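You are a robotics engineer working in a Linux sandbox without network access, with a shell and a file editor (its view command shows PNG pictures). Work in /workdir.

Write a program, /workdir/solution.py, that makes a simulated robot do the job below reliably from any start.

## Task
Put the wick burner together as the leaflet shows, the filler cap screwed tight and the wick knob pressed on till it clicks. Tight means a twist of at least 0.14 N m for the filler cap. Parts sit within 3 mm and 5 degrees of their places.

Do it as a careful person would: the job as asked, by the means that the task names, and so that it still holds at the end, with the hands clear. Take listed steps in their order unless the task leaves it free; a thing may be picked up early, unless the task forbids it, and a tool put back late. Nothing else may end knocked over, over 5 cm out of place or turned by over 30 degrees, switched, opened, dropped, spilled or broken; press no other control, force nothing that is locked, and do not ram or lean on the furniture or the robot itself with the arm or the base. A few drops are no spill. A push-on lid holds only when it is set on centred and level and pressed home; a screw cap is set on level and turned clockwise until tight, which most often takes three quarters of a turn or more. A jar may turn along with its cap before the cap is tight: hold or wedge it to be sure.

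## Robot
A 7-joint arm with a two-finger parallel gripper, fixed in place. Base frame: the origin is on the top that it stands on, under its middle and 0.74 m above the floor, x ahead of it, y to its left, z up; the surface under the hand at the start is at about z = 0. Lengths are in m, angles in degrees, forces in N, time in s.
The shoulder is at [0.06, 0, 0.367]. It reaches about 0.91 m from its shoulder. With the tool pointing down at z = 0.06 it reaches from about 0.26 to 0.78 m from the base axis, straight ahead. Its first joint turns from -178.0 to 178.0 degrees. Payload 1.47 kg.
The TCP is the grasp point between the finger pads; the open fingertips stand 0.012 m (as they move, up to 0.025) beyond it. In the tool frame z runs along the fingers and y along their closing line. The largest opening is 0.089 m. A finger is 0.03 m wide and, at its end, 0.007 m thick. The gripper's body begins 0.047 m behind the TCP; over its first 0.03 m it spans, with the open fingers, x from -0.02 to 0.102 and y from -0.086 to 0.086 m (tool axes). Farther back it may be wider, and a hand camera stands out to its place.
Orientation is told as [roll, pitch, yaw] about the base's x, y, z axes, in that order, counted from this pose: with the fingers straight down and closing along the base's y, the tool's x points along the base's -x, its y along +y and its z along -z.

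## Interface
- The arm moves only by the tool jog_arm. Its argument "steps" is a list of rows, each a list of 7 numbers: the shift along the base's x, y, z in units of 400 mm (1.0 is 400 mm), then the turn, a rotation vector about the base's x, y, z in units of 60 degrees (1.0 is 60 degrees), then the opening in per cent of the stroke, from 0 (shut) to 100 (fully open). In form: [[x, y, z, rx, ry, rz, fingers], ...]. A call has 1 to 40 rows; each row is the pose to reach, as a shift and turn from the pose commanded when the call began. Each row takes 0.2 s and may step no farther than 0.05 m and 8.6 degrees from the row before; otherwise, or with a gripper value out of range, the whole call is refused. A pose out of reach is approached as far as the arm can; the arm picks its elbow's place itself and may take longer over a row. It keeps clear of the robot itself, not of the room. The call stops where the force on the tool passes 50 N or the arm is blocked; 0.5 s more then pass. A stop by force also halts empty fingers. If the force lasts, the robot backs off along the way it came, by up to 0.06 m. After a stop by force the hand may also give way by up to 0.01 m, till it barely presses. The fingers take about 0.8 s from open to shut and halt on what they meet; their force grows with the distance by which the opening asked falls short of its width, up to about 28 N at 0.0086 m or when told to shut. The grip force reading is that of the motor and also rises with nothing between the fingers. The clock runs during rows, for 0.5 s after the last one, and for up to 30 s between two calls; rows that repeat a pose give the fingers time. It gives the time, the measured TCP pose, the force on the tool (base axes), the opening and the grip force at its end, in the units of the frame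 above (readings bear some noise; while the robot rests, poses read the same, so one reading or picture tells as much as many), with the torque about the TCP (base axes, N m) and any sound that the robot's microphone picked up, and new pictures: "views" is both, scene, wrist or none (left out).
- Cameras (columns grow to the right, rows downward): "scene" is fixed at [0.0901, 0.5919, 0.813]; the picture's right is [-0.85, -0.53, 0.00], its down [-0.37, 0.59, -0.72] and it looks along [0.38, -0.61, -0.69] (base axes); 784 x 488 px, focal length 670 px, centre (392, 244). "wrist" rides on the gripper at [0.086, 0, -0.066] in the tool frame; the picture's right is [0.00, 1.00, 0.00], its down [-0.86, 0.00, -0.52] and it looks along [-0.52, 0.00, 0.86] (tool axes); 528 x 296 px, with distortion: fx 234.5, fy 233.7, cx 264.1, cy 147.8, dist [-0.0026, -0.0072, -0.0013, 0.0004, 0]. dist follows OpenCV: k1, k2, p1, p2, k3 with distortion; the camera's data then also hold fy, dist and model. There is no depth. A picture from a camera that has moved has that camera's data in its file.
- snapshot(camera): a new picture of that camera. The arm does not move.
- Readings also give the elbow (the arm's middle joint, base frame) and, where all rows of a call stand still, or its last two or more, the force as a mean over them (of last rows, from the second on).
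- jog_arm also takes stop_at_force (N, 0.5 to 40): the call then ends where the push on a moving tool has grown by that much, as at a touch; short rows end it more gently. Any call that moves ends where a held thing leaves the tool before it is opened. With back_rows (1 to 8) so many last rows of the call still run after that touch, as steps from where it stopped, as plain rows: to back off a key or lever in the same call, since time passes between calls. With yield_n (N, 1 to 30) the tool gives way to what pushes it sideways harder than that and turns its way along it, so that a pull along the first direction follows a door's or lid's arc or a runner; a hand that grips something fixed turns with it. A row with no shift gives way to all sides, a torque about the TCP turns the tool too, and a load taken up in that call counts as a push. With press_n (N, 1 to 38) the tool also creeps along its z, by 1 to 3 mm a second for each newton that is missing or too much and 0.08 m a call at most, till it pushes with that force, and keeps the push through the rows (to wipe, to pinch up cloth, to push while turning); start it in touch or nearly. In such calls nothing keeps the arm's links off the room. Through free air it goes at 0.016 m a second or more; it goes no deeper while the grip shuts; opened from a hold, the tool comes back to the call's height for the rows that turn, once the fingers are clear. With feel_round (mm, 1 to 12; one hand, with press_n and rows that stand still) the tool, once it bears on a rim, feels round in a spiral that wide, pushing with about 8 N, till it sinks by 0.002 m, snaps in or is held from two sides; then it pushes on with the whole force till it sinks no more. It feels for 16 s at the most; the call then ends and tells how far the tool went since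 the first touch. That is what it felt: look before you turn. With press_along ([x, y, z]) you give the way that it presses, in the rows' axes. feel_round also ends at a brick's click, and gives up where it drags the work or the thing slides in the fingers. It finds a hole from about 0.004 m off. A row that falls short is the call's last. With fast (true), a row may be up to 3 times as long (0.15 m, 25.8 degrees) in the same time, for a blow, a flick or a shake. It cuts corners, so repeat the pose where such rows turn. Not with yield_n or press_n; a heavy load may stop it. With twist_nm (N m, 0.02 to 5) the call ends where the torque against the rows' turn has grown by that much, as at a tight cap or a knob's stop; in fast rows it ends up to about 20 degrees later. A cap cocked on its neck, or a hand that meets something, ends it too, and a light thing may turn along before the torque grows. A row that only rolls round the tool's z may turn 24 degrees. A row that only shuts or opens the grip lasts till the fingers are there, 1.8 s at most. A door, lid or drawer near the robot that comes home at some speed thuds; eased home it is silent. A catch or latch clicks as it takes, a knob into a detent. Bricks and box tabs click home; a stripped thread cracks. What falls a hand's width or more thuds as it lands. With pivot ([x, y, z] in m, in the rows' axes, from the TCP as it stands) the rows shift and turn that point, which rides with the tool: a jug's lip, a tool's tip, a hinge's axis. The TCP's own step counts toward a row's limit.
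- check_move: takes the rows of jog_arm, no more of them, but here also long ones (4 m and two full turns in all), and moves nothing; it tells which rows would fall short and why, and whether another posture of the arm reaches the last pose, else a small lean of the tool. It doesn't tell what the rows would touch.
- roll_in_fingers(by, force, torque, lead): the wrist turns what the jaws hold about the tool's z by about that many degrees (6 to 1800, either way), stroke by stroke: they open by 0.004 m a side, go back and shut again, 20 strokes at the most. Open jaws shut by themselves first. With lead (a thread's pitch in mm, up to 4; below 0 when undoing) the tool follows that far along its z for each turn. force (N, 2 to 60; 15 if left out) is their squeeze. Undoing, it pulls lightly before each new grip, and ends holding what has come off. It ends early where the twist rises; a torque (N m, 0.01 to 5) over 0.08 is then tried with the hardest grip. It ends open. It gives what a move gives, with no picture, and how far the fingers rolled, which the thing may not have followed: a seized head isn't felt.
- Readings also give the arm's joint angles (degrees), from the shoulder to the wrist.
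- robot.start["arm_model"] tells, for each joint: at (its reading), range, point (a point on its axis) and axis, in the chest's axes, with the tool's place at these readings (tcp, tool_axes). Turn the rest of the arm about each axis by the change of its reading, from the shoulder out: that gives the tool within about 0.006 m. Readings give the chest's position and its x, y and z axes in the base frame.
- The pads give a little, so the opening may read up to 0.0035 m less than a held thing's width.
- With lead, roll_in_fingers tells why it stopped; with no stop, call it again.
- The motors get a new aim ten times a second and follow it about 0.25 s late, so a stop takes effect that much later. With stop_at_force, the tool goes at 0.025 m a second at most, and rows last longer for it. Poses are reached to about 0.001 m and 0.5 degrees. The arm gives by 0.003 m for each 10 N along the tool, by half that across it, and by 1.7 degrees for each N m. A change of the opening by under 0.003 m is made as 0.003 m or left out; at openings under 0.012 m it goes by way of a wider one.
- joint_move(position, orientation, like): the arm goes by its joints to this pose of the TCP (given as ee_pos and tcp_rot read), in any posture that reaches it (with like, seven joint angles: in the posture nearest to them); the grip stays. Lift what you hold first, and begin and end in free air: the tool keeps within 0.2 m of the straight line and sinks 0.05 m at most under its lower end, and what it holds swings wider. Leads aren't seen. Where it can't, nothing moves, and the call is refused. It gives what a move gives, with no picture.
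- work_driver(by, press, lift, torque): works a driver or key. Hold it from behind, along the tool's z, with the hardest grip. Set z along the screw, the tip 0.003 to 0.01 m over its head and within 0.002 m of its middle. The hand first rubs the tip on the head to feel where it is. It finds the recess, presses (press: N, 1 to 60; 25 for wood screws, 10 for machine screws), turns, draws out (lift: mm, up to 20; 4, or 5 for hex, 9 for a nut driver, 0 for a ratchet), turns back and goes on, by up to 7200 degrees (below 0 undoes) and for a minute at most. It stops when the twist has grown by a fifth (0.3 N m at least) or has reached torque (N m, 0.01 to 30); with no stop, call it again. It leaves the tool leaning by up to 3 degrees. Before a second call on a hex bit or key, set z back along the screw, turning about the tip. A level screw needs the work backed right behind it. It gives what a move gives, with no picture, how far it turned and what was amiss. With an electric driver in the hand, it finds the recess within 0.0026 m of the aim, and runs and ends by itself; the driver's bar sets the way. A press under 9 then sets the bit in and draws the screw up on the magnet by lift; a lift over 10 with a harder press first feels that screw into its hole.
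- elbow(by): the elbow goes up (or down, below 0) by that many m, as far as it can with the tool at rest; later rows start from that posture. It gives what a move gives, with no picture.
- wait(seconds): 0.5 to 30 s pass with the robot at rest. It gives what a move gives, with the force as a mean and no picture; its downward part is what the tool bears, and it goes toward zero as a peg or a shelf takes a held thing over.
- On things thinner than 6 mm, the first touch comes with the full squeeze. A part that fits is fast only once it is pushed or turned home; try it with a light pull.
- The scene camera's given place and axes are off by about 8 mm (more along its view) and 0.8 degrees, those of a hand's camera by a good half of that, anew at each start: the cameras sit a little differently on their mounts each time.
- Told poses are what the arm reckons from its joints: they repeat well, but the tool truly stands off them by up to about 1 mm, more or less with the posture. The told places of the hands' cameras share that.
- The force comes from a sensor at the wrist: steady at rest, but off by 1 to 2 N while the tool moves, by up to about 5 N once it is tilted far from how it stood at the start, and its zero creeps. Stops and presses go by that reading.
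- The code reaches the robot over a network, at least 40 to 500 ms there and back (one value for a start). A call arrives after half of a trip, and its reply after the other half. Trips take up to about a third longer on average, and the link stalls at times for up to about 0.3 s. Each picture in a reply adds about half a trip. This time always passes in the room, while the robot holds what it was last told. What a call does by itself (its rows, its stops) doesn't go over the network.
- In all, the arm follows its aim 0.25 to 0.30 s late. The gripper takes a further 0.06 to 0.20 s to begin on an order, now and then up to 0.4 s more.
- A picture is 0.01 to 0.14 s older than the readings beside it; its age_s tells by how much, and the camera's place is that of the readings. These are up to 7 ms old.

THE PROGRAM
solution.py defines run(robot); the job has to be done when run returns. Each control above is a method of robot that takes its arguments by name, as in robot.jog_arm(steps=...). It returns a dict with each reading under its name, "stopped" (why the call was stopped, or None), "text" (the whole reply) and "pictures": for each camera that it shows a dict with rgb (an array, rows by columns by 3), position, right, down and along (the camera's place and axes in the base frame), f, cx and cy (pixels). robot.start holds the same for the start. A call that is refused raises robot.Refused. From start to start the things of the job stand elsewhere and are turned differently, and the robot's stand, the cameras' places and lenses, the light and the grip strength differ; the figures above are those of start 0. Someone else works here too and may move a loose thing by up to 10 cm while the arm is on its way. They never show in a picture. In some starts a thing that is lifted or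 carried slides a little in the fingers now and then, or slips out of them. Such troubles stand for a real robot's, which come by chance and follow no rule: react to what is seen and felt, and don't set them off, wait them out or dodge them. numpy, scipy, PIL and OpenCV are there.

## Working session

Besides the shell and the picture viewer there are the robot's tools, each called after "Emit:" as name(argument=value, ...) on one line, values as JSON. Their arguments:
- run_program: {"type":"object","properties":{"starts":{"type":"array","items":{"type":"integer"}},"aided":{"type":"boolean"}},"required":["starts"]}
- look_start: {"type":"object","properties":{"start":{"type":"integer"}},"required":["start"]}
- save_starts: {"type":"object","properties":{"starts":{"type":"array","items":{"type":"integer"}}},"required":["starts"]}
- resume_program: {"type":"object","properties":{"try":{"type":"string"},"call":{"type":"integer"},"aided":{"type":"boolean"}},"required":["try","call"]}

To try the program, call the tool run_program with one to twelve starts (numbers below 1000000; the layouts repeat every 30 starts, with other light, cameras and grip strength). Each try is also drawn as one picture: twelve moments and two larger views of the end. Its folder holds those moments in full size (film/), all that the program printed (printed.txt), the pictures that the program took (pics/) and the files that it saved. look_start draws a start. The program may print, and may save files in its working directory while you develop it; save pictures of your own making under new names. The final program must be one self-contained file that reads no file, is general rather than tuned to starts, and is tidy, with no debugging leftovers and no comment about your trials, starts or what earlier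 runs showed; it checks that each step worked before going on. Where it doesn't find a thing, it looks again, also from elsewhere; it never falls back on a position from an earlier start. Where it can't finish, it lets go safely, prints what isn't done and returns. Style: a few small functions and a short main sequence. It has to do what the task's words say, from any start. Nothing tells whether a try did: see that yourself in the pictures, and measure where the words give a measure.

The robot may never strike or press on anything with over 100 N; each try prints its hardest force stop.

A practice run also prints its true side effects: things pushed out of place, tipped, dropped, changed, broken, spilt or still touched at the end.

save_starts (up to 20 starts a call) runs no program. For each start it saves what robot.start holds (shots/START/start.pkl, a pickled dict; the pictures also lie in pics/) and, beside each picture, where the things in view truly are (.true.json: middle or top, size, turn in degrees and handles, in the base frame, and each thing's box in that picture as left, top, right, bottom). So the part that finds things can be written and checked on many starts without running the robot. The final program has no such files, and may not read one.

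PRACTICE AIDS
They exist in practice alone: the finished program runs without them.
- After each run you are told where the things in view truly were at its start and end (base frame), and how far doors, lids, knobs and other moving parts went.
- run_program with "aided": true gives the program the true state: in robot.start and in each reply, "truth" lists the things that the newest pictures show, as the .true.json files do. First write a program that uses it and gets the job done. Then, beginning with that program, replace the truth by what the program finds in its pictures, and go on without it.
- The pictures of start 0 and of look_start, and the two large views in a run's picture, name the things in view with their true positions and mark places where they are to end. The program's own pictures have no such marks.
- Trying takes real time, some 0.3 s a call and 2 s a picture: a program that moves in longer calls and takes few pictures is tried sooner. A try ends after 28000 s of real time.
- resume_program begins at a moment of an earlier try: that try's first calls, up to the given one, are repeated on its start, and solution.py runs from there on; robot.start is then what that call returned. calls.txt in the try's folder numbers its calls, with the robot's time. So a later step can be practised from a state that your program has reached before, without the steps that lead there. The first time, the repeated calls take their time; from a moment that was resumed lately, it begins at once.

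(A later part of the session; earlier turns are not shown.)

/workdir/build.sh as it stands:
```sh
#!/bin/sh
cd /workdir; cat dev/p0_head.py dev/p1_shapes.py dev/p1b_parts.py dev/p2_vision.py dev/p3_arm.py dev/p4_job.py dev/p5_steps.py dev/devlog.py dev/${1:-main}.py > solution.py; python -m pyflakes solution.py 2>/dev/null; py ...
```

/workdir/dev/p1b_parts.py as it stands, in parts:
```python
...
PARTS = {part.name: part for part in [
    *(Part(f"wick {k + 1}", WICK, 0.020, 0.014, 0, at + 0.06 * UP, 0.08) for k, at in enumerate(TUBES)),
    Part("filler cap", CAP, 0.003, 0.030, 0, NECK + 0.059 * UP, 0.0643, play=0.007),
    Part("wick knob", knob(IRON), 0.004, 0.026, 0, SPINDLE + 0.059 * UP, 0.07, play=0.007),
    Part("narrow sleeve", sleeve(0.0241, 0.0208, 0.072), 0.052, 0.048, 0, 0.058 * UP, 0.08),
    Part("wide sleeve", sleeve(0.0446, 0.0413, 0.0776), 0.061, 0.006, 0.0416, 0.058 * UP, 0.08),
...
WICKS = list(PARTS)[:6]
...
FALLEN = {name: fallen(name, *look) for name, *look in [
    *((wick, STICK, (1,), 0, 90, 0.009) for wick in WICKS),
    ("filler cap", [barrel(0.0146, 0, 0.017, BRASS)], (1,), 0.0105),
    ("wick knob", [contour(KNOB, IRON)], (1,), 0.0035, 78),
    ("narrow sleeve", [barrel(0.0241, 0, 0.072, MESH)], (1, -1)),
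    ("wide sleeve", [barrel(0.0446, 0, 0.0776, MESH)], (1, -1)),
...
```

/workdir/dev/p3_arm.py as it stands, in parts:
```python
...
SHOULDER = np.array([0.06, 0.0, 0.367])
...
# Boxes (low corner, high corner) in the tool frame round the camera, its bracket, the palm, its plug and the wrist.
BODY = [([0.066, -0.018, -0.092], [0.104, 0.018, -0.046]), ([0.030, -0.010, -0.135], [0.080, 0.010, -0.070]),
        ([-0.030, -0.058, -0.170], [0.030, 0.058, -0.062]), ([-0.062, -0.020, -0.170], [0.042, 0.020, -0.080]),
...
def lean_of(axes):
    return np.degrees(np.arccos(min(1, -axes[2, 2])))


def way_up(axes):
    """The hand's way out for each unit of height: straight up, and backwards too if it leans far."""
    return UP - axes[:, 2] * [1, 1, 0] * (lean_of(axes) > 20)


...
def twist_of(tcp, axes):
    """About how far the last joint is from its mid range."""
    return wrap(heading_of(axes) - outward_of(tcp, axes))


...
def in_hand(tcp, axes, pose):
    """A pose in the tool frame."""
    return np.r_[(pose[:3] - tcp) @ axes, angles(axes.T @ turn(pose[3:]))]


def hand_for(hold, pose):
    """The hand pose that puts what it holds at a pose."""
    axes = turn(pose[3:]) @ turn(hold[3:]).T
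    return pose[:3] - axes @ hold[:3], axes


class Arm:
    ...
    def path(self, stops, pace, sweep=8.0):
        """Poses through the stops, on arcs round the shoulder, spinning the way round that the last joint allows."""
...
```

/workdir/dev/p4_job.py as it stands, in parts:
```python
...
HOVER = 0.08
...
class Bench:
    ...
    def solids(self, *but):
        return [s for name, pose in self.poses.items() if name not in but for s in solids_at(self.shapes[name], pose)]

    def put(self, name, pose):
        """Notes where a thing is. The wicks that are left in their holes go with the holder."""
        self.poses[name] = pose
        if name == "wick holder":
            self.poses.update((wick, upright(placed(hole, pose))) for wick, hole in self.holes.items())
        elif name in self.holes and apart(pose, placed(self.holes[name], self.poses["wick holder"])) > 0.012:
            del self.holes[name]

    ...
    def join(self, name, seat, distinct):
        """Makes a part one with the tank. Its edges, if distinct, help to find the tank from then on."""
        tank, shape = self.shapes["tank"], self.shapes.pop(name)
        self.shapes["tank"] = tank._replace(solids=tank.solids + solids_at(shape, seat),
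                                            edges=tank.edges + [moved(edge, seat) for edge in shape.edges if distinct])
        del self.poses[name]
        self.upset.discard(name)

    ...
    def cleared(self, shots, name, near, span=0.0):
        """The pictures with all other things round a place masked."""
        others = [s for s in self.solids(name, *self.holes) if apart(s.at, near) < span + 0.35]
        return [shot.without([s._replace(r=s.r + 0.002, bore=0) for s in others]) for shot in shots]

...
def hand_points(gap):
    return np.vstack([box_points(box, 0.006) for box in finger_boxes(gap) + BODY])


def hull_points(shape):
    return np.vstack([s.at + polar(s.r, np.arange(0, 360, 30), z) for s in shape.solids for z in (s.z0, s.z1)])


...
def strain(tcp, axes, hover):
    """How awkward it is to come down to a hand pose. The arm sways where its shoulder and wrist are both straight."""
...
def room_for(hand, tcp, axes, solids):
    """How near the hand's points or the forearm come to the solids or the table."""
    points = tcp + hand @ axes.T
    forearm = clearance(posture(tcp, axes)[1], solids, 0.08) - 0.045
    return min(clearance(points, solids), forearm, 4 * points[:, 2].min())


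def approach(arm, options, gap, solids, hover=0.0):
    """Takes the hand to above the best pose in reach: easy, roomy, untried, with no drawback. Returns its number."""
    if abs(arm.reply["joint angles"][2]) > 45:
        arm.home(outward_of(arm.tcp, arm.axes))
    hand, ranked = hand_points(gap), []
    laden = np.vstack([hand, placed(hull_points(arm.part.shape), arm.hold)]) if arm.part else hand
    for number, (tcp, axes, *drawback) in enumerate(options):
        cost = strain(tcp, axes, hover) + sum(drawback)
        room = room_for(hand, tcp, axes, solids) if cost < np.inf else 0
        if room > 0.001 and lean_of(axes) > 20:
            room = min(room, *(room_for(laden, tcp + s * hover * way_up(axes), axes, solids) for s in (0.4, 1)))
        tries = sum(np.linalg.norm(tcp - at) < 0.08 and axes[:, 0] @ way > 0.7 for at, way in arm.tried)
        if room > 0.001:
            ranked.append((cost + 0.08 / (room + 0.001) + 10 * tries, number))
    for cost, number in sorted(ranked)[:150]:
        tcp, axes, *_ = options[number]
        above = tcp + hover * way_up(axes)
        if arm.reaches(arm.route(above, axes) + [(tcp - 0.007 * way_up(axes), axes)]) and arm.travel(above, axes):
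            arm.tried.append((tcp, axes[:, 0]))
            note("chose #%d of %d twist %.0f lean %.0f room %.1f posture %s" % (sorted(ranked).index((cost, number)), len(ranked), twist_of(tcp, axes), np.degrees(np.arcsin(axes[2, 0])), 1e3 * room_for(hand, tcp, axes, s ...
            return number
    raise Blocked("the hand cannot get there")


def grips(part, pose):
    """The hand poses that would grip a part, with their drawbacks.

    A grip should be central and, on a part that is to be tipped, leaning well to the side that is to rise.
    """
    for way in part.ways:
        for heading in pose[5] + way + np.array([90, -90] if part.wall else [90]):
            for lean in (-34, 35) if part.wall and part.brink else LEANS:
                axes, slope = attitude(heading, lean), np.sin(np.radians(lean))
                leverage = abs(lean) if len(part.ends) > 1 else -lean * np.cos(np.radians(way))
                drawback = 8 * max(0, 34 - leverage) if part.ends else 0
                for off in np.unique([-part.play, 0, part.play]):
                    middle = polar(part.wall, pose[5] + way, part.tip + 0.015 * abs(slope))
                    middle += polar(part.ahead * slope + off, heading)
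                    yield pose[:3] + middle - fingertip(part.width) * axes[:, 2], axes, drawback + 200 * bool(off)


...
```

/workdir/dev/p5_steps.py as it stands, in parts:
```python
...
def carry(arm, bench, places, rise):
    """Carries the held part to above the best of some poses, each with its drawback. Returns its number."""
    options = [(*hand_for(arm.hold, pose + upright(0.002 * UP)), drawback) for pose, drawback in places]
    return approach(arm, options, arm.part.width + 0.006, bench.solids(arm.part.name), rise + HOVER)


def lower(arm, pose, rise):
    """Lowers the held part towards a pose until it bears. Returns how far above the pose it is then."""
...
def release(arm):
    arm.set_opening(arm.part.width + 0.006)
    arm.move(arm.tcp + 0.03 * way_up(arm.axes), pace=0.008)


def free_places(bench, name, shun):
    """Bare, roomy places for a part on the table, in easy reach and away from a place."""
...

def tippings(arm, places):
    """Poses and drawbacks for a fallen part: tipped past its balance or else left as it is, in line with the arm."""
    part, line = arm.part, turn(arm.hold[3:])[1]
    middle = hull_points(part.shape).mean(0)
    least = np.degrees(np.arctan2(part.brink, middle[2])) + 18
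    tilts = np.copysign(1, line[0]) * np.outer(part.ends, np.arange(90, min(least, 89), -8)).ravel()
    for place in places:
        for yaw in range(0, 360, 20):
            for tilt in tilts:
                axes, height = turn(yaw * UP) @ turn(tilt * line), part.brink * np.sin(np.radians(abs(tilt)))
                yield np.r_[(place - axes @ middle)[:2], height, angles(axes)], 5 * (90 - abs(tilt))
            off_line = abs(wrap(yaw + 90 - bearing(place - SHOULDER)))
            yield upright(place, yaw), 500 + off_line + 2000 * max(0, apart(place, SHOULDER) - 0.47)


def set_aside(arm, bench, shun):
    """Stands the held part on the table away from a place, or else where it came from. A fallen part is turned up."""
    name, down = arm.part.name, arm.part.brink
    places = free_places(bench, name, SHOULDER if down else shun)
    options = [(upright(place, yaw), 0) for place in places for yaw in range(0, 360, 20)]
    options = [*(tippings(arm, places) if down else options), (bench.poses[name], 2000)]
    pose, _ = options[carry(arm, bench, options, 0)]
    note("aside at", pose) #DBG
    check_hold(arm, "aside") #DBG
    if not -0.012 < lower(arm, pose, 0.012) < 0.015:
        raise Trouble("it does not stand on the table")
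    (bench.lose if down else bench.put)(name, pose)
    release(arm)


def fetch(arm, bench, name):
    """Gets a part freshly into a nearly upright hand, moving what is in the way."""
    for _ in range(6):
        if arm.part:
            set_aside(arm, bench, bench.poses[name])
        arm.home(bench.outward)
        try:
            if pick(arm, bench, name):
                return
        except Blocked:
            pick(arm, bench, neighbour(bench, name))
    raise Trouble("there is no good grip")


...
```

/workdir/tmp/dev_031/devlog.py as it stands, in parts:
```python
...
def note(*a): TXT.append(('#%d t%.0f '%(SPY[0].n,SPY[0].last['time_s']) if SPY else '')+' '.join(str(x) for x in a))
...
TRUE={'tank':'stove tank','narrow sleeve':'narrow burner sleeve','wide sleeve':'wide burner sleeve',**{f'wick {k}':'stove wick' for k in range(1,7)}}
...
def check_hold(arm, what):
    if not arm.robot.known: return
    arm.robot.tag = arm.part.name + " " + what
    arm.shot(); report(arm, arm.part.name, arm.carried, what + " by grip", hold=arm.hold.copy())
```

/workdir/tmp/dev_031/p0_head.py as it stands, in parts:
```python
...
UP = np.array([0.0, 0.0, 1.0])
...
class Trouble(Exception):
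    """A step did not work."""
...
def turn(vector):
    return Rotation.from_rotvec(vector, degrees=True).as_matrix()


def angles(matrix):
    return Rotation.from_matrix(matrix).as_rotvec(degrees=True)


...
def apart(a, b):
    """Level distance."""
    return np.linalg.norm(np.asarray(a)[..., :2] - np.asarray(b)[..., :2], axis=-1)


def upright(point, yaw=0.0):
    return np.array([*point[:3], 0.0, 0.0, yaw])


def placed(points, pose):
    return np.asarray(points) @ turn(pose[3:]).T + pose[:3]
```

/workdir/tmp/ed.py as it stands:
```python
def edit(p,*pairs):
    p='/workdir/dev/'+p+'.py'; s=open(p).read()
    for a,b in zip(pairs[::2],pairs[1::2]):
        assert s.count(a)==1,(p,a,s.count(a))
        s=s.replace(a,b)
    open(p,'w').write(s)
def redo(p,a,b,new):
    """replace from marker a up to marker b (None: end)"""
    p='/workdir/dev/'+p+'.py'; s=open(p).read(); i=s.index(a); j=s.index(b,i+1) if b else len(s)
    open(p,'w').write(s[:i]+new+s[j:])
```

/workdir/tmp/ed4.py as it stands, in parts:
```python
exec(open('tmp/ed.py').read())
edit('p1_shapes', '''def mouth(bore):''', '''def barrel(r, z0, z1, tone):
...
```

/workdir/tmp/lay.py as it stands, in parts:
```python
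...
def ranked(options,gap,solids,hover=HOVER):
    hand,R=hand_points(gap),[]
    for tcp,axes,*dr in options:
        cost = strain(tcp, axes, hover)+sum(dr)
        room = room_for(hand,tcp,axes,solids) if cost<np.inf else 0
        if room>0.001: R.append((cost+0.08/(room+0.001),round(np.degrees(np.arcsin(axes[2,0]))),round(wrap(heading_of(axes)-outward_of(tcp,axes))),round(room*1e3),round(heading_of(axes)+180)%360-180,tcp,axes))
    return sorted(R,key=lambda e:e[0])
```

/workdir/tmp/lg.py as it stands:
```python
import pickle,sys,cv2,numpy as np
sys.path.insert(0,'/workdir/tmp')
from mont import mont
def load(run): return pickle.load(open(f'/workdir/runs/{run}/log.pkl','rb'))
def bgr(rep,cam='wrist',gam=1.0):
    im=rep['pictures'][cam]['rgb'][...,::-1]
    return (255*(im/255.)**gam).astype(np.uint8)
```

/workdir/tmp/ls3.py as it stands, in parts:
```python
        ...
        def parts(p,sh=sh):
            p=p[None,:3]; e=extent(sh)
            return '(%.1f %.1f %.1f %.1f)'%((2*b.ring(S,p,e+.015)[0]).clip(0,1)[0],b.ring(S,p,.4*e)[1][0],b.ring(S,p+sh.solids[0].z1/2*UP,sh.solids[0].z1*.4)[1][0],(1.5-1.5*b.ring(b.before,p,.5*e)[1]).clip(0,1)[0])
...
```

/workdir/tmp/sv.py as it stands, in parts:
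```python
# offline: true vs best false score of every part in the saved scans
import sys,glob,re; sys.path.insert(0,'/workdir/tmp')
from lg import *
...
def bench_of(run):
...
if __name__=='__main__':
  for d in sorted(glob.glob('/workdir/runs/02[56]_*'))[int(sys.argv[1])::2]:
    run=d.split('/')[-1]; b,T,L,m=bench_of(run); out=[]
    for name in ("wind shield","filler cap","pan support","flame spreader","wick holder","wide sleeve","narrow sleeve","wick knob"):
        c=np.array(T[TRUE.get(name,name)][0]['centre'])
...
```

```bash
cd /workdir && python - <<'E'
exec(open('tmp/ed.py').read())
edit('p3_arm',"[0.104, 0.018, -0.046]","[0.107, 0.018, -0.045]")
edit('p4_job',
"""        others = [s for s in self.solids(name, *self.holes) if apart(s.at, near) < span + 0.35]
""","""        own = self.holes if name == "wick holder" else ()
        others = [s for s in self.solids(name, *own) if apart(s.at, near) < span + 0.35]
""",
"""def approach(arm, options, gap, solids, hover=0.0):""",
'''def burden(hand, laden, tcp, axes, solids, hover):
    """How awkward and how tight it is to come down to a hand pose, with the hand's points alone and with its load's."""
    cost = strain(tcp, axes, hover)
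    room = room_for(hand, tcp, axes, solids) if cost < np.inf else 0
    for share in (1, 0.65, 0.4, 0.2):
        if room > 0.001 and lean_of(axes) > 20:
            room = min(room, room_for(laden, tcp + share * hover * way_up(axes), axes, solids))
    return cost + 0.08 / (room + 0.001) if room > 0.001 else np.inf


def approach(arm, options, gap, solids, hover=0.0):''',
"""        cost = strain(tcp, axes, hover) + sum(drawback)
        room = room_for(hand, tcp, axes, solids) if cost < np.inf else 0
        if room > 0.001 and lean_of(axes) > 20:
            room = min(room, *(room_for(laden, tcp + s * hover * way_up(axes), axes, solids) for s in (0.4, 1)))
        tries = sum(np.linalg.norm(tcp - at) < 0.08 and axes[:, 0] @ way > 0.7 for at, way in arm.tried)
        if room > 0.001:
            ranked.append((cost + 0.08 / (room + 0.001) + 10 * tries, number))
""","""        tries = sum(np.linalg.norm(tcp - at) < 0.08 and axes[:, 0] @ way > 0.7 for at, way in arm.tried)
        cost = burden(hand, laden, tcp, axes, solids, hover) + sum(drawback) + 10 * tries
        if cost < np.inf:
            ranked.append((cost, number))
""",
"""                drawback = 8 * max(0, 34 - leverage) if part.ends else 0
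""","""                drawback = 8 * max(0, 34 - leverage) + 2 * max(0, lean) if part.ends else 0
""")
redo('p5_steps','def tippings','def fetch','''def tippings(arm, places):
    """Poses and drawbacks for a fallen part that is tipped past its balance."""
    part, line = arm.part, turn(arm.hold[3:])[1]
    middle = hull_points(part.shape).mean(0)
    least = np.degrees(np.arctan2(part.brink, middle[2])) + 18
    for tilt in np.copysign(1, line[0]) * np.outer(part.ends, np.arange(90, min(least, 89), -8)).ravel():
        for place in places:
            axes, height = turn(place[3:]) @ turn(tilt * line), part.brink * np.sin(np.radians(abs(tilt)))
            yield np.r_[(place[:3] - axes @ middle)[:2], height, angles(axes)], 5 * (90 - abs(tilt))


def relayings(part, places, solids):
    """Poses and drawbacks for a fallen part that is left as it lies, by how well it can be gripped there for tipping."""
    hand = hand_points(part.width + 0.01)
    for place in places:
        tcp, axes, _ = next(grips(part._replace(play=0), place))
        yield place, 500 + min(3 * burden(hand, hand, tcp, axes, solids, HOVER), 1000)


def set_aside(arm, bench, shun):
    """Stands the held part on the table away from a place, or else where it came from. A fallen part is turned up."""
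    name, down = arm.part.name, arm.part.brink
    places = [upright(at, yaw) for at in free_places(bench, name, SHOULDER if down else shun) for yaw in range(0, 360, 20)]
    options = [*tippings(arm, places), *relayings(bench.parts[name], places, bench.solids(name))] if down \\
        else [(place, 0) for place in places]
    options.append((bench.poses[name], 2000))
    pose, _ = options[carry(arm, bench, options, 0)]
    note("aside at", pose) #DBG
    check_hold(arm, "aside") #DBG
    if not -0.012 < lower(arm, pose, 0.012) < 0.015:
        raise Trouble("it does not stand on the table")
    (bench.lose if down else bench.put)(name, pose)
    release(arm)


''')
E
./build.sh; cat > tmp/tp.py <<'E'
# offline: tipping plans on all layouts
import sys; sys.path.insert(0,'/workdir/tmp')
from sv import *
import time,json
def choose(options,gap,solids,hover,laden=None):
    hand=hand_points(gap); laden=hand if laden is None else np.vstack([hand,laden])
    R=[(burden(hand,laden,t,a,solids,hover)+d,k) for k,(t,a,d) in enumerate(options)]
    R=sorted(r for r in R if r[0]<np.inf); return R
class A: pass
for d in sorted(glob.glob('/workdir/runs/02[56]_*'))[int(sys.argv[1])::4]:
    run=d.split('/')[-1]; b,T,L,m=bench_of(run); out=[]
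    for o in [*PARTS,'wick holder']:
        on=TRUE.get(o,o)
        if o not in WICKS and on in T: b.put(o,upright([*T[on][0]['centre'][:2],0],T[on][0]['yaw'] if o=='wick holder' else 0))
    for name in ('wick 1','filler cap','wick knob','narrow sleeve'):
        t0=time.time(); part=FALLEN[name][0]; b.parts[name],b.shapes[name]=part,part.shape
        places=[upright(at,y) for at in free_places(b,name,SHOULDER) for y in range(0,360,20)]; S=b.solids(name)
        rel=sorted(relayings(part,places,S),key=lambda e:e[1]); p,c=rel[0]
        G=list(grips(part,p)); R=choose(G,part.width+.01,S,HOVER)
        t,a,dr=G[R[0][1]]; arm=A(); arm.part=part; arm.hold=in_hand(t,a,p)
        O=list(tippings(arm,places)); R2=choose([(*hand_for(arm.hold,q+upright(.002*UP)),dd) for q,dd in O],part.width+.006,S,HOVER,placed(hull_points(part.shape),arm.hold))
        t2,a2=hand_for(arm.hold,O[R2[0][1]][0]) if R2 else (t,a)
        out.append('%s: %d relay, grip %.0f, %d tips %.0f/%.0f r%.2f %.0fs'%(name[-6:],sum(c<1500 for _,c in rel),np.degrees(np.arcsin(a[2,0])),len(R2),np.degrees(np.arcsin(a2[2,0])),twist_of(t2,a2),apart(t2,SHOULDER),time.time()-t0))
        b.poses.pop(name); b.shapes[name]=PARTS[name].shape
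    print(run[9:],int(run[9:])%30,' | '.join(out),flush=True)
E
(timeout 570 python tmp/tp.py 0 > tmp/o0.txt 2>&1 & timeout 570 python tmp/tp.py 1 > tmp/o1.txt 2>&1; wait); cat tmp/o0.txt tmp/o1.txt
```

```text
61 1 wick 1: 108 relay, grip -34, 50 tips 56/164 r0.41 4s | er cap: 123 relay, grip -34, 930 tips 48/8 r0.70 15s | k knob: 131 relay, grip -34, 368 tips 48/-17 r0.70 13s | sleeve: 130 relay, grip -34, 126 tips 56/164 r0.37 6s
70 10 wick 1: 7 relay, grip -34, 6 tips 56/19 r0.64 3s | er cap: 9 relay, grip -34, 741 tips 40/18 r0.71 15s | k knob: 9 relay, grip -34, 321 tips 48/44 r0.62 13s | sleeve: 3 relay, grip -34, 27 tips 56/21 r0.68 3s
78 18 wick 1: 38 relay, grip -34, 2 tips 56/-155 r0.38 3s | er cap: 35 relay, grip -34, 349 tips 48/-154 r0.40 7s | k knob: 48 relay, grip -34, 164 tips 48/-154 r0.40 7s | sleeve: 13 relay, grip -34, 18 tips 56/-22 r0.62 3s
101 11 wick 1: 40 relay, grip -34, 13 tips 56/23 r0.67 3s | er cap: 26 relay, grip -34, 614 tips 48/-163 r0.46 10s | k knob: 26 relay, grip -34, 247 tips 48/22 r0.64 9s | sleeve: 2 relay, grip -34, 26 tips 56/25 r0.71 2s
75 15 wick 1: 75 relay, grip -34, 11 tips 56/-152 r0.41 6s | er cap: 43 relay, grip -34, 571 tips 48/18 r0.61 13s | k knob: 48 relay, grip -34, 184 tips 48/-165 r0.41 11s | sleeve: 22 relay, grip -34, 18 tips 56/-164 r0.40 3s
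94 4 wick 1: 10 relay, grip -34, 5 tips 56/17 r0.67 3s | er cap: 15 relay, grip -34, 820 tips 48/16 r0.64 17s | k knob: 16 relay, grip -34, 346 tips 48/16 r0.64 15s | sleeve: 2 relay, grip -34, 36 tips 56/19 r0.68 3s
62 2 wick 1: 156 relay, grip -34, 61 tips 56/20 r0.64 6s | er cap: 84 relay, grip -34, 611 tips 48/19 r0.61 12s | k knob: 83 relay, grip -34, 230 tips 48/-164 r0.41 10s | sleeve: 84 relay, grip -34, 71 tips 56/160 r0.37 4s
75 15 wick 1: 75 relay, grip -34, 11 tips 56/-152 r0.44 6s | er cap: 43 relay, grip -34, 571 tips 48/18 r0.61 13s | k knob: 48 relay, grip -34, 184 tips 48/-165 r0.41 12s | sleeve: 20 relay, grip -34, 18 tips 56/-164 r0.40 3s
82 22 wick 1: 86 relay, grip -34, 9 tips 56/-157 r0.38 5s | er cap: 86 relay, grip -34, 892 tips 48/15 r0.70 19s | k knob: 87 relay, grip -34, 350 tips 48/-160 r0.37 17s | sleeve: 49 relay, grip -34, 88 tips 56/-11 r0.71 7s
102 12 wick 1: 112 relay, grip -34, 35 tips 56/-165 r0.35 4s | er cap: 129 relay, grip -34, 789 tips 48/-165 r0.34 14s | k knob: 126 relay, grip -34, 314 tips 48/-164 r0.32 12s | sleeve: 110 relay, grip -34, 92 tips 56/165 r0.31 5s
82 22 wick 1: 86 relay, grip -34, 9 tips 56/-157 r0.38 5s | er cap: 90 relay, grip -34, 863 tips 48/-164 r0.34 19s | k knob: 86 relay, grip -34, 353 tips 48/-164 r0.35 17s | sleeve: 50 relay, grip -34, 87 tips 56/-11 r0.71 7s
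95 5 wick 1: 51 relay, grip -34, 19 tips 56/-156 r0.38 4s | er cap: 32 relay, grip -34, 529 tips 48/23 r0.67 10s | k knob: 33 relay, grip -34, 188 tips 48/23 r0.67 8s | sleeve: 4 relay, grip -34, 8 tips 56/24 r0.68 2s
```

```bash
cd /workdir && ./build.sh
```

```text
(no output)
```

Emit:
run_program(starts=[144,145,146,147,148,149,150,151,152,153,154,155], aided=true)

```text
start 144: the program ran to its end; ended at 1328 s after 727 calls; force stops 0; side effects: none; picture: runs/033_start144/film.png
truly, at the start (base frame, m): stove tank middle [0.298, -0.421, 0.086], turned 131.0 degrees; stove wick middle [0.267, -0.192, 0.025], turned 112.0 degrees; stove wick middle [0.253, -0.159, 0.025], turned 112.0 degrees; stove wick middle [0.24, -0.126, 0.025], turned 112.0 degrees; stove wick middle [0.234, -0.206, 0.025], turned 112.0 degrees; stove wick middle [0.22, -0.172, 0.025], turned 112.0 degrees; stove wick middle [0.206, -0.139, 0.025], turned 112.0 degrees; narrow burner sleeve middle [0.503, -0.368, 0.036], turned 117.0 degrees; flame spreader middle [0.603, -0.514, 0.012], turned 133.0 degrees; wide burner sleeve middle [0.414, -0.555, 0.039], turned 135.0 degrees; wind shield middle [0.091, -0.3, 0.049], turned 116.0 degrees; pan support middle [0.483, -0.707, 0.013], turned 125.0 degrees; filler cap middle [0.584, -0.61, 0.009], turned 121.0 degrees; wick knob middle [0.117, -0.144, 0.011], turned 153.0 degrees; wick holder middle [0.237, -0.166, 0.011], turned 112.0 degrees
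truly, at the end (base frame, m): stove tank middle [0.297, -0.42, 0.086], turned 130.0 degrees; stove wick middle [0.276, -0.396, 0.081], turned 82.0 degrees; stove wick middle [0.265, -0.426, 0.081], turned -158.0 degrees; stove wick middle [0.286, -0.452, 0.081], turned 133.0 degrees; stove wick middle [0.318, -0.445, 0.081], turned -37.0 degrees; narrow burner sleeve middle [0.298, -0.42, 0.094], turned 25.0 degrees; flame spreader middle [0.299, -0.42, 0.135], turned 112.0 degrees; wide burner sleeve middle [0.297, -0.42, 0.097], turned 117.0 degrees; wind shield middle [0.297, -0.42, 0.101], turned 46.0 degrees; pan support middle [0.293, -0.425, 0.173], turned 130.0 degrees; filler cap middle [0.216, -0.391, 0.062], turned -5.0 degrees; wick knob middle [0.363, -0.365, 0.069], turned 36.0 degrees; leaflet middle [-0.012, -0.538, 0.133], turned 129.0 degrees; wick holder middle [0.237, -0.165, 0.011], turned 112.0 degrees
narrow sleeve: the grip missed
pan support: it does not meet its seat

start 145: the program ran to its end; ended at 1122 s after 640 calls; force stops 0; side effects: none; picture: runs/033_start145/film.png
truly, at the start (base frame, m): stove tank middle [0.51, -0.058, 0.086], turned -176.0 degrees; stove wick middle [0.331, 0.012, 0.025], turned -174.0 degrees; stove wick middle [0.295, 0.008, 0.025], turned -174.0 degrees; stove wick middle [0.259, 0.004, 0.025], turned -174.0 degrees; stove wick middle [0.335, -0.024, 0.025], turned -174.0 degrees; stove wick middle [0.299, -0.028, 0.025], turned -174.0 degrees; stove wick middle [0.263, -0.032, 0.025], turned -174.0 degrees; narrow burner sleeve middle [0.707, 0.002, 0.036], turned 179.0 degrees; flame spreader middle [0.759, 0.082, 0.012], turned 148.0 degrees; wide burner sleeve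 middle [0.699, -0.095, 0.039], turned -178.0 degrees; wind shield middle [0.304, -0.148, 0.049], turned -171.0 degrees; pan support middle [0.85, -0.224, 0.013], turned -177.0 degrees; filler cap middle [0.791, -0.074, 0.009], turned 155.0 degrees; wick knob middle [0.19, 0.1, 0.011], turned -176.0 degrees; wick holder middle [0.297, -0.01, 0.011], turned -174.0 degrees; leaflet middle [0.46, -0.361, 0.133], turned 173.0 degrees
truly, at the end (base frame, m): stove tank middle [0.508, -0.059, 0.086], turned -177.0 degrees; stove wick middle [0.49, -0.032, 0.081], turned -180.0 degrees; stove wick middle [0.526, -0.087, 0.081], turned -171.0 degrees; stove wick middle [0.541, -0.058, 0.081], turned 169.0 degrees; stove wick middle [0.523, -0.03, 0.081], turned 71.0 degrees; narrow burner sleeve middle [0.508, -0.06, 0.094], turned 99.0 degrees; flame spreader middle [0.508, -0.06, 0.135], turned 138.0 degrees; wide burner sleeve middle [0.508, -0.06, 0.097], turned -179.0 degrees; wind shield middle [0.509, -0.059, 0.101], turned -51.0 degrees; pan support middle [0.508, -0.066, 0.173], turned -177.0 degrees; wick knob middle [0.503, 0.026, 0.069], turned 123.0 degrees; wick holder middle [0.3, -0.008, 0.011], turned -175.0 degrees
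wick 6: it is not where it was
wick 6: the hand cannot get there

start 146: the program ran to its end; ended at 1092 s after 584 calls; force stops 0; side effects: none; picture: runs/033_start146/film.png
truly, at the start (base frame, m): stove tank middle [0.505, -0.047, 0.086], turned -177.0 degrees; stove wick middle [0.321, 0.095, 0.025], turned -159.0 degrees; stove wick middle [0.287, 0.082, 0.025], turned -159.0 degrees; stove wick middle [0.254, 0.069, 0.025], turned -159.0 degrees; stove wick middle [0.334, 0.062, 0.025], turned -159.0 degrees; stove wick middle [0.3, 0.049, 0.025], turned -159.0 degrees; stove wick middle [0.267, 0.036, 0.025], turned -159.0 degrees; narrow burner sleeve middle [0.667, -0.01, 0.036], turned 178.0 degrees; flame spreader middle [0.669, 0.082, 0.012], turned -178.0 degrees; wide burner sleeve middle [0.683, -0.109, 0.039], turned -175.0 degrees; wind shield middle [0.284, -0.122, 0.049], turned 179.0 degrees; pan support middle [0.861, -0.224, 0.013], turned -148.0 degrees; filler cap middle [0.737, 0.015, 0.009], turned 167.0 degrees; wick knob middle [0.193, -0.005, 0.011], turned 175.0 degrees; wick holder middle [0.294, 0.066, 0.011], turned -159.0 degrees; leaflet middle [0.434, -0.39, 0.133], turned 176.0 degrees
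truly, at the end (base frame, m): stove tank middle [0.487, -0.101, 0.086], turned -175.0 degrees; stove wick middle [0.521, -0.098, 0.081], turned 97.0 degrees; stove wick middle [0.507, -0.129, 0.081], turned -164.0 degrees; stove wick middle [0.455, -0.104, 0.081], turned 177.0 degrees; narrow burner sleeve middle [0.488, -0.101, 0.094], turned -161.0 degrees; flame spreader middle [0.489, -0.102, 0.135], turned 163.0 degrees; wide burner sleeve middle [0.488, -0.101, 0.097], turned -175.0 degrees; wind shield middle [0.488, -0.102, 0.101], turned -161.0 degrees; pan support middle [0.488, -0.108, 0.173], turned -175.0 degrees; filler cap middle [0.417, -0.15, 0.062], turned -167.0 degrees; wick knob middle [0.48, -0.015, 0.069], turned 135.0 degrees; leaflet middle [0.434, -0.39, 0.133], turned 176.0 degrees; wick holder middle [0.294, 0.066, 0.011], turned -159.0 degrees

start 147: the program ran to its end; ended at 1124 s after 610 calls; force stops 0; side effects: none; picture: runs/033_start147/film.png
truly, at the start (base frame, m): stove tank middle [0.494, 0.059, 0.086], turned -176.0 degrees; stove wick middle [0.31, 0.147, 0.025], turned -155.0 degrees; stove wick middle [0.277, 0.131, 0.025], turned -155.0 degrees; stove wick middle [0.245, 0.116, 0.025], turned -155.0 degrees; stove wick middle [0.325, 0.114, 0.025], turned -155.0 degrees; stove wick middle [0.293, 0.099, 0.025], turned -155.0 degrees; stove wick middle [0.26, 0.083, 0.025], turned -155.0 degrees; narrow burner sleeve middle [0.68, 0.181, 0.036], turned -150.0 degrees; flame spreader middle [0.76, 0.094, 0.012], turned -176.0 degrees; wide burner sleeve middle [0.717, -0.003, 0.039], turned -178.0 degrees; wind shield middle [0.27, -0.048, 0.049], turned -174.0 degrees; pan support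 middle [0.889, -0.078, 0.013], turned 152.0 degrees; filler cap middle [0.869, 0.166, 0.009], turned -150.0 degrees; wick knob middle [0.276, 0.205, 0.011], turned 177.0 degrees; wick holder middle [0.285, 0.115, 0.011], turned -155.0 degrees; leaflet middle [0.462, -0.242, 0.133], turned -178.0 degrees
truly, at the end (base frame, m): stove tank middle [0.494, 0.059, 0.086], turned -177.0 degrees; stove wick middle [0.508, 0.089, 0.081], turned 37.0 degrees; stove wick middle [0.526, 0.061, 0.081], turned 88.0 degrees; stove wick middle [0.512, 0.032, 0.081], turned -171.0 degrees; stove wick middle [0.461, 0.057, 0.081], turned 180.0 degrees; stove wick middle [0.476, 0.088, 0.081], turned -132.0 degrees; narrow burner sleeve middle [0.494, 0.059, 0.094], turned -162.0 degrees; flame spreader middle [0.495, 0.06, 0.135], turned -176.0 degrees; wide burner sleeve middle [0.494, 0.059, 0.097], turned -170.0 degrees; wind shield middle [0.494, 0.059, 0.101], turned 39.0 degrees; pan support middle [0.494, 0.053, 0.173], turned -177.0 degrees; filler cap middle [0.422, 0.012, 0.062], turned -121.0 degrees; wick knob middle [0.489, 0.145, 0.069], turned 147.0 degrees; wick holder middle [0.285, 0.115, 0.011], turned -155.0 degrees; leaflet middle [0.464, -0.247, 0.133], turned -177.0 degrees
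wind shield: the wind shield has slipped away

start 148: the program ran to its end; ended at 1100 s after 566 calls; force stops 0; side effects: none; picture: runs/033_start148/film.png
truly, at the start (base frame, m): stove tank middle [0.502, -0.097, 0.086], turned -175.0 degrees; stove wick middle [0.435, 0.109, 0.025], turned -179.0 degrees; stove wick middle [0.399, 0.109, 0.025], turned -179.0 degrees; stove wick middle [0.363, 0.109, 0.025], turned -179.0 degrees; stove wick middle [0.436, 0.073, 0.025], turned -179.0 degrees; stove wick middle [0.4, 0.073, 0.025], turned -179.0 degrees; stove wick middle [0.364, 0.073, 0.025], turned -179.0 degrees; narrow burner sleeve middle [0.606, 0.06, 0.036], turned -171.0 degrees; flame spreader middle [0.731, 0.09, 0.012], turned -148.0 degrees; wide burner sleeve middle [0.687, -0.104, 0.039], turned -169.0 degrees; wind shield middle [0.264, -0.15, 0.049], turned -173.0 degrees; pan support middle [0.864, -0.187, 0.013], turned -178.0 degrees; filler cap middle [0.8, 0.012, 0.009], turned 174.0 degrees; wick knob middle [0.254, 0.074, 0.011], turned 178.0 degrees; wick holder middle [0.4, 0.091, 0.011], turned -179.0 degrees
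truly, at the end (base frame, m): stove tank middle [0.501, -0.097, 0.086], turned -176.0 degrees; stove wick middle [0.515, -0.067, 0.081], turned 155.0 degrees; stove wick middle [0.534, -0.094, 0.081], turned -155.0 degrees; stove wick middle [0.52, -0.124, 0.081], turned -174.0 degrees; stove wick middle [0.483, -0.07, 0.081], turned 165.0 degrees; narrow burner sleeve middle [0.501, -0.098, 0.094], turned 159.0 degrees; flame spreader middle [0.502, -0.097, 0.135], turned -169.0 degrees; wide burner sleeve middle [0.502, -0.096, 0.097], turned -169.0 degrees; wind shield middle [0.501, -0.096, 0.101], turned 28.0 degrees; pan support middle [0.502, -0.103, 0.173], turned -176.0 degrees; wick knob middle [0.495, -0.011, 0.069], turned 158.0 degrees; wick holder middle [0.4, 0.091, 0.011], turned -179.0 degrees; leaflet middle [0.472, -0.377, 0.133], turned -167.0 degrees
wind shield: the grip missed

start 149: the program ran to its end; ended at 1061 s after 642 calls; force stops 0; side effects: none; picture: runs/033_start149/film.png
truly, at the start (base frame, m): stove tank middle [0.3, -0.393, 0.086], turned 132.0 degrees; stove wick middle [0.258, -0.207, 0.025], turned 124.0 degrees; stove wick middle [0.238, -0.177, 0.025], turned 124.0 degrees; stove wick middle [0.218, -0.147, 0.025], turned 124.0 degrees; stove wick middle [0.229, -0.227, 0.025], turned 124.0 degrees; stove wick middle [0.208, -0.197, 0.025], turned 124.0 degrees; stove wick middle [0.188, -0.168, 0.025], turned 124.0 degrees; narrow burner sleeve middle [0.432, -0.521, 0.036], turned 153.0 degrees; flame spreader middle [0.568, -0.496, 0.012], turned 130.0 degrees; wide burner sleeve middle [0.33, -0.624, 0.039], turned 153.0 degrees; wind shield middle [0.125, -0.287, 0.049],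 turned 133.0 degrees; pan support middle [0.456, -0.734, 0.013], turned 138.0 degrees; filler cap middle [0.614, -0.621, 0.009], turned 148.0 degrees; wick knob middle [0.078, -0.15, 0.011], turned 145.0 degrees; wick holder middle [0.223, -0.187, 0.011], turned 124.0 degrees; leaflet middle [-0.053, -0.422, 0.133], turned 138.0 degrees
truly, at the end (base frame, m): stove tank middle [0.299, -0.393, 0.086], turned 132.0 degrees; stove wick middle [0.331, -0.386, 0.081], turned -34.0 degrees; stove wick middle [0.321, -0.418, 0.081], turned -25.0 degrees; stove wick middle [0.289, -0.425, 0.081], turned 135.0 degrees; stove wick middle [0.277, -0.369, 0.081], turned 37.0 degrees; stove wick middle [0.31, -0.362, 0.081], turned 104.0 degrees; narrow burner sleeve middle [0.3, -0.394, 0.094], turned 133.0 degrees; flame spreader middle [0.3, -0.395, 0.135], turned 120.0 degrees; wide burner sleeve middle [0.3, -0.393, 0.097], turned 145.0 degrees; wind shield middle [0.299, -0.392, 0.101], turned -117.0 degrees; pan support middle [0.295, -0.397, 0.173], turned 132.0 degrees; wick knob middle [0.363, -0.336, 0.069], turned -155.0 degrees; wick holder middle [0.223, -0.188, 0.011], turned 124.0 degrees

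start 150: the program ran to its end; ended at 1070 s after 584 calls; force stops 0; side effects: none; picture: runs/033_start150/film.png
truly, at the start (base frame, m): stove tank middle [0.501, -0.11, 0.086], turned 171.0 degrees; stove wick middle [0.367, 0.105, 0.025], turned -174.0 degrees; stove wick middle [0.331, 0.101, 0.025], turned -174.0 degrees; stove wick middle [0.295, 0.097, 0.025], turned -174.0 degrees; stove wick middle [0.371, 0.069, 0.025], turned -174.0 degrees; stove wick middle [0.335, 0.065, 0.025], turned -174.0 degrees; stove wick middle [0.299, 0.061, 0.025], turned -174.0 degrees; narrow burner sleeve middle [0.647, 0.085, 0.036], turned -175.0 degrees; flame spreader middle [0.733, 0.088, 0.012], turned -157.0 degrees; wide burner sleeve middle [0.687, -0.095, 0.039], turned -179.0 degrees; wind shield middle [0.258, -0.111, 0.049], turned 175.0 degrees; pan support middle [0.851, -0.244, 0.013], turned 164.0 degrees; filler cap middle [0.822, 0.021, 0.009], turned -162.0 degrees; wick knob middle [0.205, 0.031, 0.011], turned -149.0 degrees; wick holder middle [0.333, 0.083, 0.011], turned -174.0 degrees
truly, at the end (base frame, m): stove tank middle [0.501, -0.11, 0.086], turned 171.0 degrees; stove wick middle [0.521, -0.084, 0.081], turned 147.0 degrees; stove wick middle [0.534, -0.115, 0.081], turned 176.0 degrees; stove wick middle [0.513, -0.141, 0.081], turned 167.0 degrees; stove wick middle [0.49, -0.079, 0.081], turned 148.0 degrees; narrow burner sleeve middle [0.502, -0.11, 0.094], turned 133.0 degrees; flame spreader middle [0.502, -0.11, 0.135], turned -177.0 degrees; wide burner sleeve middle [0.501, -0.11, 0.097], turned 152.0 degrees; wind shield middle [0.5, -0.11, 0.101], turned -176.0 degrees; pan support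 middle [0.5, -0.115, 0.173], turned 171.0 degrees; wick knob middle [0.515, -0.025, 0.069], turned -156.0 degrees; wick holder middle [0.332, 0.083, 0.011], turned -174.0 degrees; leaflet middle [0.359, -0.372, 0.133], turned 173.0 degrees

start 151: the program ran to its end; ended at 1159 s after 611 calls; force stops 0; side effects: none; picture: runs/033_start151/film.png
truly, at the start (base frame, m): stove tank middle [0.513, -0.093, 0.086], turned 179.0 degrees; stove wick middle [0.327, 0.056, 0.025], turned -176.0 degrees; stove wick middle [0.291, 0.054, 0.025], turned -176.0 degrees; stove wick middle [0.256, 0.051, 0.025], turned -176.0 degrees; stove wick middle [0.33, 0.02, 0.025], turned -176.0 degrees; stove wick middle [0.294, 0.018, 0.025], turned -176.0 degrees; stove wick middle [0.258, 0.015, 0.025], turned -176.0 degrees; narrow burner sleeve middle [0.571, 0.087, 0.036], turned -163.0 degrees; flame spreader middle [0.705, 0.09, 0.012], turned -155.0 degrees; wide burner sleeve middle [0.681, -0.085, 0.039], turned -179.0 degrees; wind shield middle [0.285, -0.168, 0.049], turned 179.0 degrees; pan support middle [0.857, -0.179, 0.013], turned 151.0 degrees; filler cap middle [0.731, 0.002, 0.009], turned -176.0 degrees; wick knob middle [0.233, -0.064, 0.011], turned -158.0 degrees; wick holder middle [0.293, 0.036, 0.011], turned -176.0 degrees
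truly, at the end (base frame, m): stove tank middle [0.512, -0.093, 0.086], turned 179.0 degrees; stove wick middle [0.529, -0.064, 0.081], turned -39.0 degrees; stove wick middle [0.545, -0.094, 0.081], turned 10.0 degrees; stove wick middle [0.528, -0.122, 0.081], turned 177.0 degrees; stove wick middle [0.495, -0.122, 0.081], turned 133.0 degrees; stove wick middle [0.48, -0.092, 0.081], turned 164.0 degrees; narrow burner sleeve middle [0.513, -0.094, 0.094], turned 163.0 degrees; flame spreader middle [0.513, -0.093, 0.135], turned -175.0 degrees; wide burner sleeve middle [0.513, -0.093, 0.097], turned 160.0 degrees; wind shield middle [0.513, -0.093, 0.101], turned -60.0 degrees; pan support middle [0.513, -0.1, 0.173], turned 179.0 degrees; filler cap middle [0.437, -0.134, 0.062], turned -142.0 degrees; wick knob middle [0.515, -0.007, 0.069], turned 26.0 degrees; leaflet middle [0.464, -0.419, 0.133], turned 179.0 degrees; wick holder middle [0.293, 0.036, 0.011], turned -176.0 degrees
filler cap: the grip missed
pan support: the pan support has slipped away

start 152: the program ran to its end; ended at 1438 s after 656 calls; force stops 0; side effects: none; picture: runs/033_start152/film.png
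truly, at the start (base frame, m): stove tank middle [0.494, -0.067, 0.086], turned -179.0 degrees; stove wick middle [0.332, 0.104, 0.025], turned -174.0 degrees; stove wick middle [0.296, 0.1, 0.025], turned -174.0 degrees; stove wick middle [0.26, 0.097, 0.025], turned -174.0 degrees; stove wick middle [0.335, 0.068, 0.025], turned -174.0 degrees; stove wick middle [0.3, 0.064, 0.025], turned -174.0 degrees; stove wick middle [0.264, 0.061, 0.025], turned -174.0 degrees; narrow burner sleeve middle [0.688, -0.011, 0.036], turned -160.0 degrees; flame spreader middle [0.745, 0.086, 0.012], turned -161.0 degrees; wide burner sleeve middle [0.669, -0.136, 0.039], turned 175.0 degrees; wind shield middle [0.305, -0.114, 0.049], turned -177.0 degrees; pan support middle [0.854, -0.159, 0.013], turned -152.0 degrees; filler cap middle [0.856, 0.023, 0.009], turned -178.0 degrees; wick knob middle [0.208, -0.084, 0.011], turned -171.0 degrees; leaflet middle [0.485, -0.395, 0.133], turned 170.0 degrees; wick holder middle [0.298, 0.082, 0.011], turned -174.0 degrees
truly, at the end (base frame, m): stove tank middle [0.493, -0.067, 0.086], turned -179.0 degrees; stove wick middle [0.509, -0.038, 0.081], turned -54.0 degrees; stove wick middle [0.526, -0.066, 0.081], turned 26.0 degrees; stove wick middle [0.51, -0.095, 0.081], turned 176.0 degrees; stove wick middle [0.477, -0.095, 0.081], turned 125.0 degrees; narrow burner sleeve middle [0.494, -0.066, 0.094], turned 168.0 degrees; flame spreader middle [0.495, -0.066, 0.135], turned 178.0 degrees; wide burner sleeve middle [0.492, -0.067, 0.097], turned -178.0 degrees; wind shield middle [0.494, -0.067, 0.101], turned 164.0 degrees; pan support middle [0.494, -0.074, 0.173], turned -180.0 degrees; filler cap middle [0.419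, -0.111, 0.062], turned 149.0 degrees; wick knob middle [0.492, 0.019, 0.069], turned -12.0 degrees; leaflet middle [0.485, -0.395, 0.133], turned 170.0 degrees; wick holder middle [0.298, 0.083, 0.011], turned -174.0 degrees

start 153: the program ran to its end; ended at 1326 s after 674 calls; force stops 0; side effects: none; picture: runs/033_start153/film.png
truly, at the start (base frame, m): stove tank middle [0.5, -0.033, 0.086], turned 170.0 degrees; stove wick middle [0.331, 0.045, 0.025], turned 173.0 degrees; stove wick middle [0.295, 0.049, 0.025], turned 173.0 degrees; stove wick middle [0.259, 0.054, 0.025], turned 173.0 degrees; stove wick middle [0.326, 0.009, 0.025], turned 173.0 degrees; stove wick middle [0.29, 0.014, 0.025], turned 173.0 degrees; stove wick middle [0.255, 0.018, 0.025], turned 173.0 degrees; narrow burner sleeve middle [0.665, 0.089, 0.036], turned -177.0 degrees; flame spreader middle [0.757, 0.093, 0.012], turned -167.0 degrees; wide burner sleeve middle [0.702, -0.126, 0.039], turned 167.0 degrees; wind shield middle [0.275, -0.198, 0.049], turned -143.0 degrees; pan support middle [0.863, -0.169, 0.013], turned -173.0 degrees; filler cap middle [0.773, -0.034, 0.009], turned -161.0 degrees; wick knob middle [0.197, 0.072, 0.011], turned -144.0 degrees; wick holder middle [0.293, 0.031, 0.011], turned 173.0 degrees
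truly, at the end (base frame, m): stove tank middle [0.5, -0.034, 0.086], turned 170.0 degrees; stove wick middle [0.521, -0.008, 0.081], turned 12.0 degrees; stove wick middle [0.512, -0.065, 0.081], turned 163.0 degrees; stove wick middle [0.468, -0.028, 0.081], turned 140.0 degrees; stove wick middle [0.489, -0.003, 0.081], turned -169.0 degrees; narrow burner sleeve middle [0.501, -0.034, 0.094], turned 134.0 degrees; flame spreader middle [0.501, -0.033, 0.135], turned 172.0 degrees; wide burner sleeve middle [0.5, -0.033, 0.097], turned 176.0 degrees; wind shield middle [0.499, -0.034, 0.101], turned 148.0 degrees; pan support middle [0.499, -0.04, 0.173], turned 170.0 degrees; wick knob middle [0.515, 0.051, 0.069], turned -44.0 degrees; wick holder middle [0.293, 0.031, 0.011], turned 173.0 degrees
flame spreader: the flame spreader has slipped away
flame spreader: it is not where it was
flame spreader: it is not where it was
flame spreader: the flame spreader has slipped away

start 154: the program ran to its end; ended at 1203 s after 605 calls; force stops 0; side effects: none; picture: runs/033_start154/film.png
truly, at the start (base frame, m): stove tank middle [0.505, -0.038, 0.086], turned 180.0 degrees; stove wick middle [0.349, 0.008, 0.025], turned 173.0 degrees; stove wick middle [0.314, 0.013, 0.025], turned 173.0 degrees; stove wick middle [0.278, 0.017, 0.025], turned 173.0 degrees; stove wick middle [0.345, -0.027, 0.025], turned 173.0 degrees; stove wick middle [0.309, -0.023, 0.025], turned 173.0 degrees; stove wick middle [0.274, -0.019, 0.025], turned 173.0 degrees; narrow burner sleeve middle [0.683, 0.031, 0.036], turned 154.0 degrees; flame spreader middle [0.782, 0.087, 0.012], turned -145.0 degrees; wide burner sleeve middle [0.685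, -0.114, 0.039], turned -175.0 degrees; wind shield middle [0.297, -0.169, 0.049], turned 177.0 degrees; pan support middle [0.867, -0.173, 0.013], turned -143.0 degrees; filler cap middle [0.803, 0.002, 0.009], turned -144.0 degrees; wick knob middle [0.197, 0.038, 0.011], turned 175.0 degrees; leaflet middle [0.339, -0.357, 0.133], turned -177.0 degrees; wick holder middle [0.312, -0.005, 0.011], turned 173.0 degrees
truly, at the end (base frame, m): stove tank middle [0.504, -0.039, 0.086], turned -180.0 degrees; stove wick middle [0.52, -0.011, 0.081], turned -70.0 degrees; stove wick middle [0.537, -0.039, 0.081], turned 15.0 degrees; stove wick middle [0.521, -0.068, 0.081], turned -178.0 degrees; stove wick middle [0.488, -0.068, 0.081], turned 63.0 degrees; narrow burner sleeve middle [0.505, -0.04, 0.094], turned 127.0 degrees; flame spreader middle [0.505, -0.04, 0.135], turned -165.0 degrees; wide burner sleeve middle [0.503, -0.04, 0.097], turned -166.0 degrees; wind shield middle [0.503, -0.039, 0.101], turned -62.0 degrees; pan support middle [0.504, -0.046, 0.173], turned -180.0 degrees; filler cap middle [0.43, -0.083, 0.062], turned 61.0 degrees; wick knob middle [0.504, 0.047, 0.069], turned -81.0 degrees; wick holder middle [0.311, -0.005, 0.011], turned 173.0 degrees; leaflet middle [0.339, -0.357, 0.133], turned -177.0 degrees

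start 155: the program ran to its end; ended at 1094 s after 616 calls; force stops 0; side effects: none; picture: runs/033_start155/film.png
truly, at the start (base frame, m): stove tank middle [0.506, -0.112, 0.086], turned -172.0 degrees; stove wick middle [0.312, 0.037, 0.025], turned -162.0 degrees; stove wick middle [0.278, 0.026, 0.025], turned -162.0 degrees; stove wick middle [0.244, 0.015, 0.025], turned -162.0 degrees; stove wick middle [0.323, 0.002, 0.025], turned -162.0 degrees; stove wick middle [0.289, -0.009, 0.025], turned -162.0 degrees; stove wick middle [0.255, -0.019, 0.025], turned -162.0 degrees; narrow burner sleeve middle [0.578, 0.081, 0.036], turned 140.0 degrees; flame spreader middle [0.742, 0.038, 0.012], turned -180.0 degrees; wide burner sleeve middle [0.716, -0.166, 0.039], turned 178.0 degrees; wind shield middle [0.272, -0.199, 0.049], turned -176.0 degrees; pan support middle [0.877, -0.135, 0.013], turned -178.0 degrees; filler cap middle [0.81, 0.07, 0.009], turned -173.0 degrees; wick knob middle [0.155, -0.123, 0.011], turned 169.0 degrees; wick holder middle [0.283, 0.009, 0.011], turned -162.0 degrees
truly, at the end (base frame, m): stove tank middle [0.506, -0.112, 0.086], turned -173.0 degrees; stove wick middle [0.519, -0.081, 0.081], turned 53.0 degrees; stove wick middle [0.538, -0.108, 0.081], turned 115.0 degrees; stove wick middle [0.526, -0.138, 0.081], turned -154.0 degrees; stove wick middle [0.486, -0.085, 0.081], turned -176.0 degrees; narrow burner sleeve middle [0.506, -0.112, 0.094], turned 111.0 degrees; flame spreader middle [0.507, -0.112, 0.135], turned 159.0 degrees; wide burner sleeve middle [0.506, -0.111, 0.097], turned 176.0 degrees; wind shield middle [0.507, -0.112, 0.101], turned 124.0 degrees;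 pan support middle [0.507, -0.118, 0.173], turned -173.0 degrees; wick knob middle [0.495, -0.026, 0.069], turned 89.0 degrees; wick holder middle [0.284, 0.009, 0.011], turned -162.0 degrees
```

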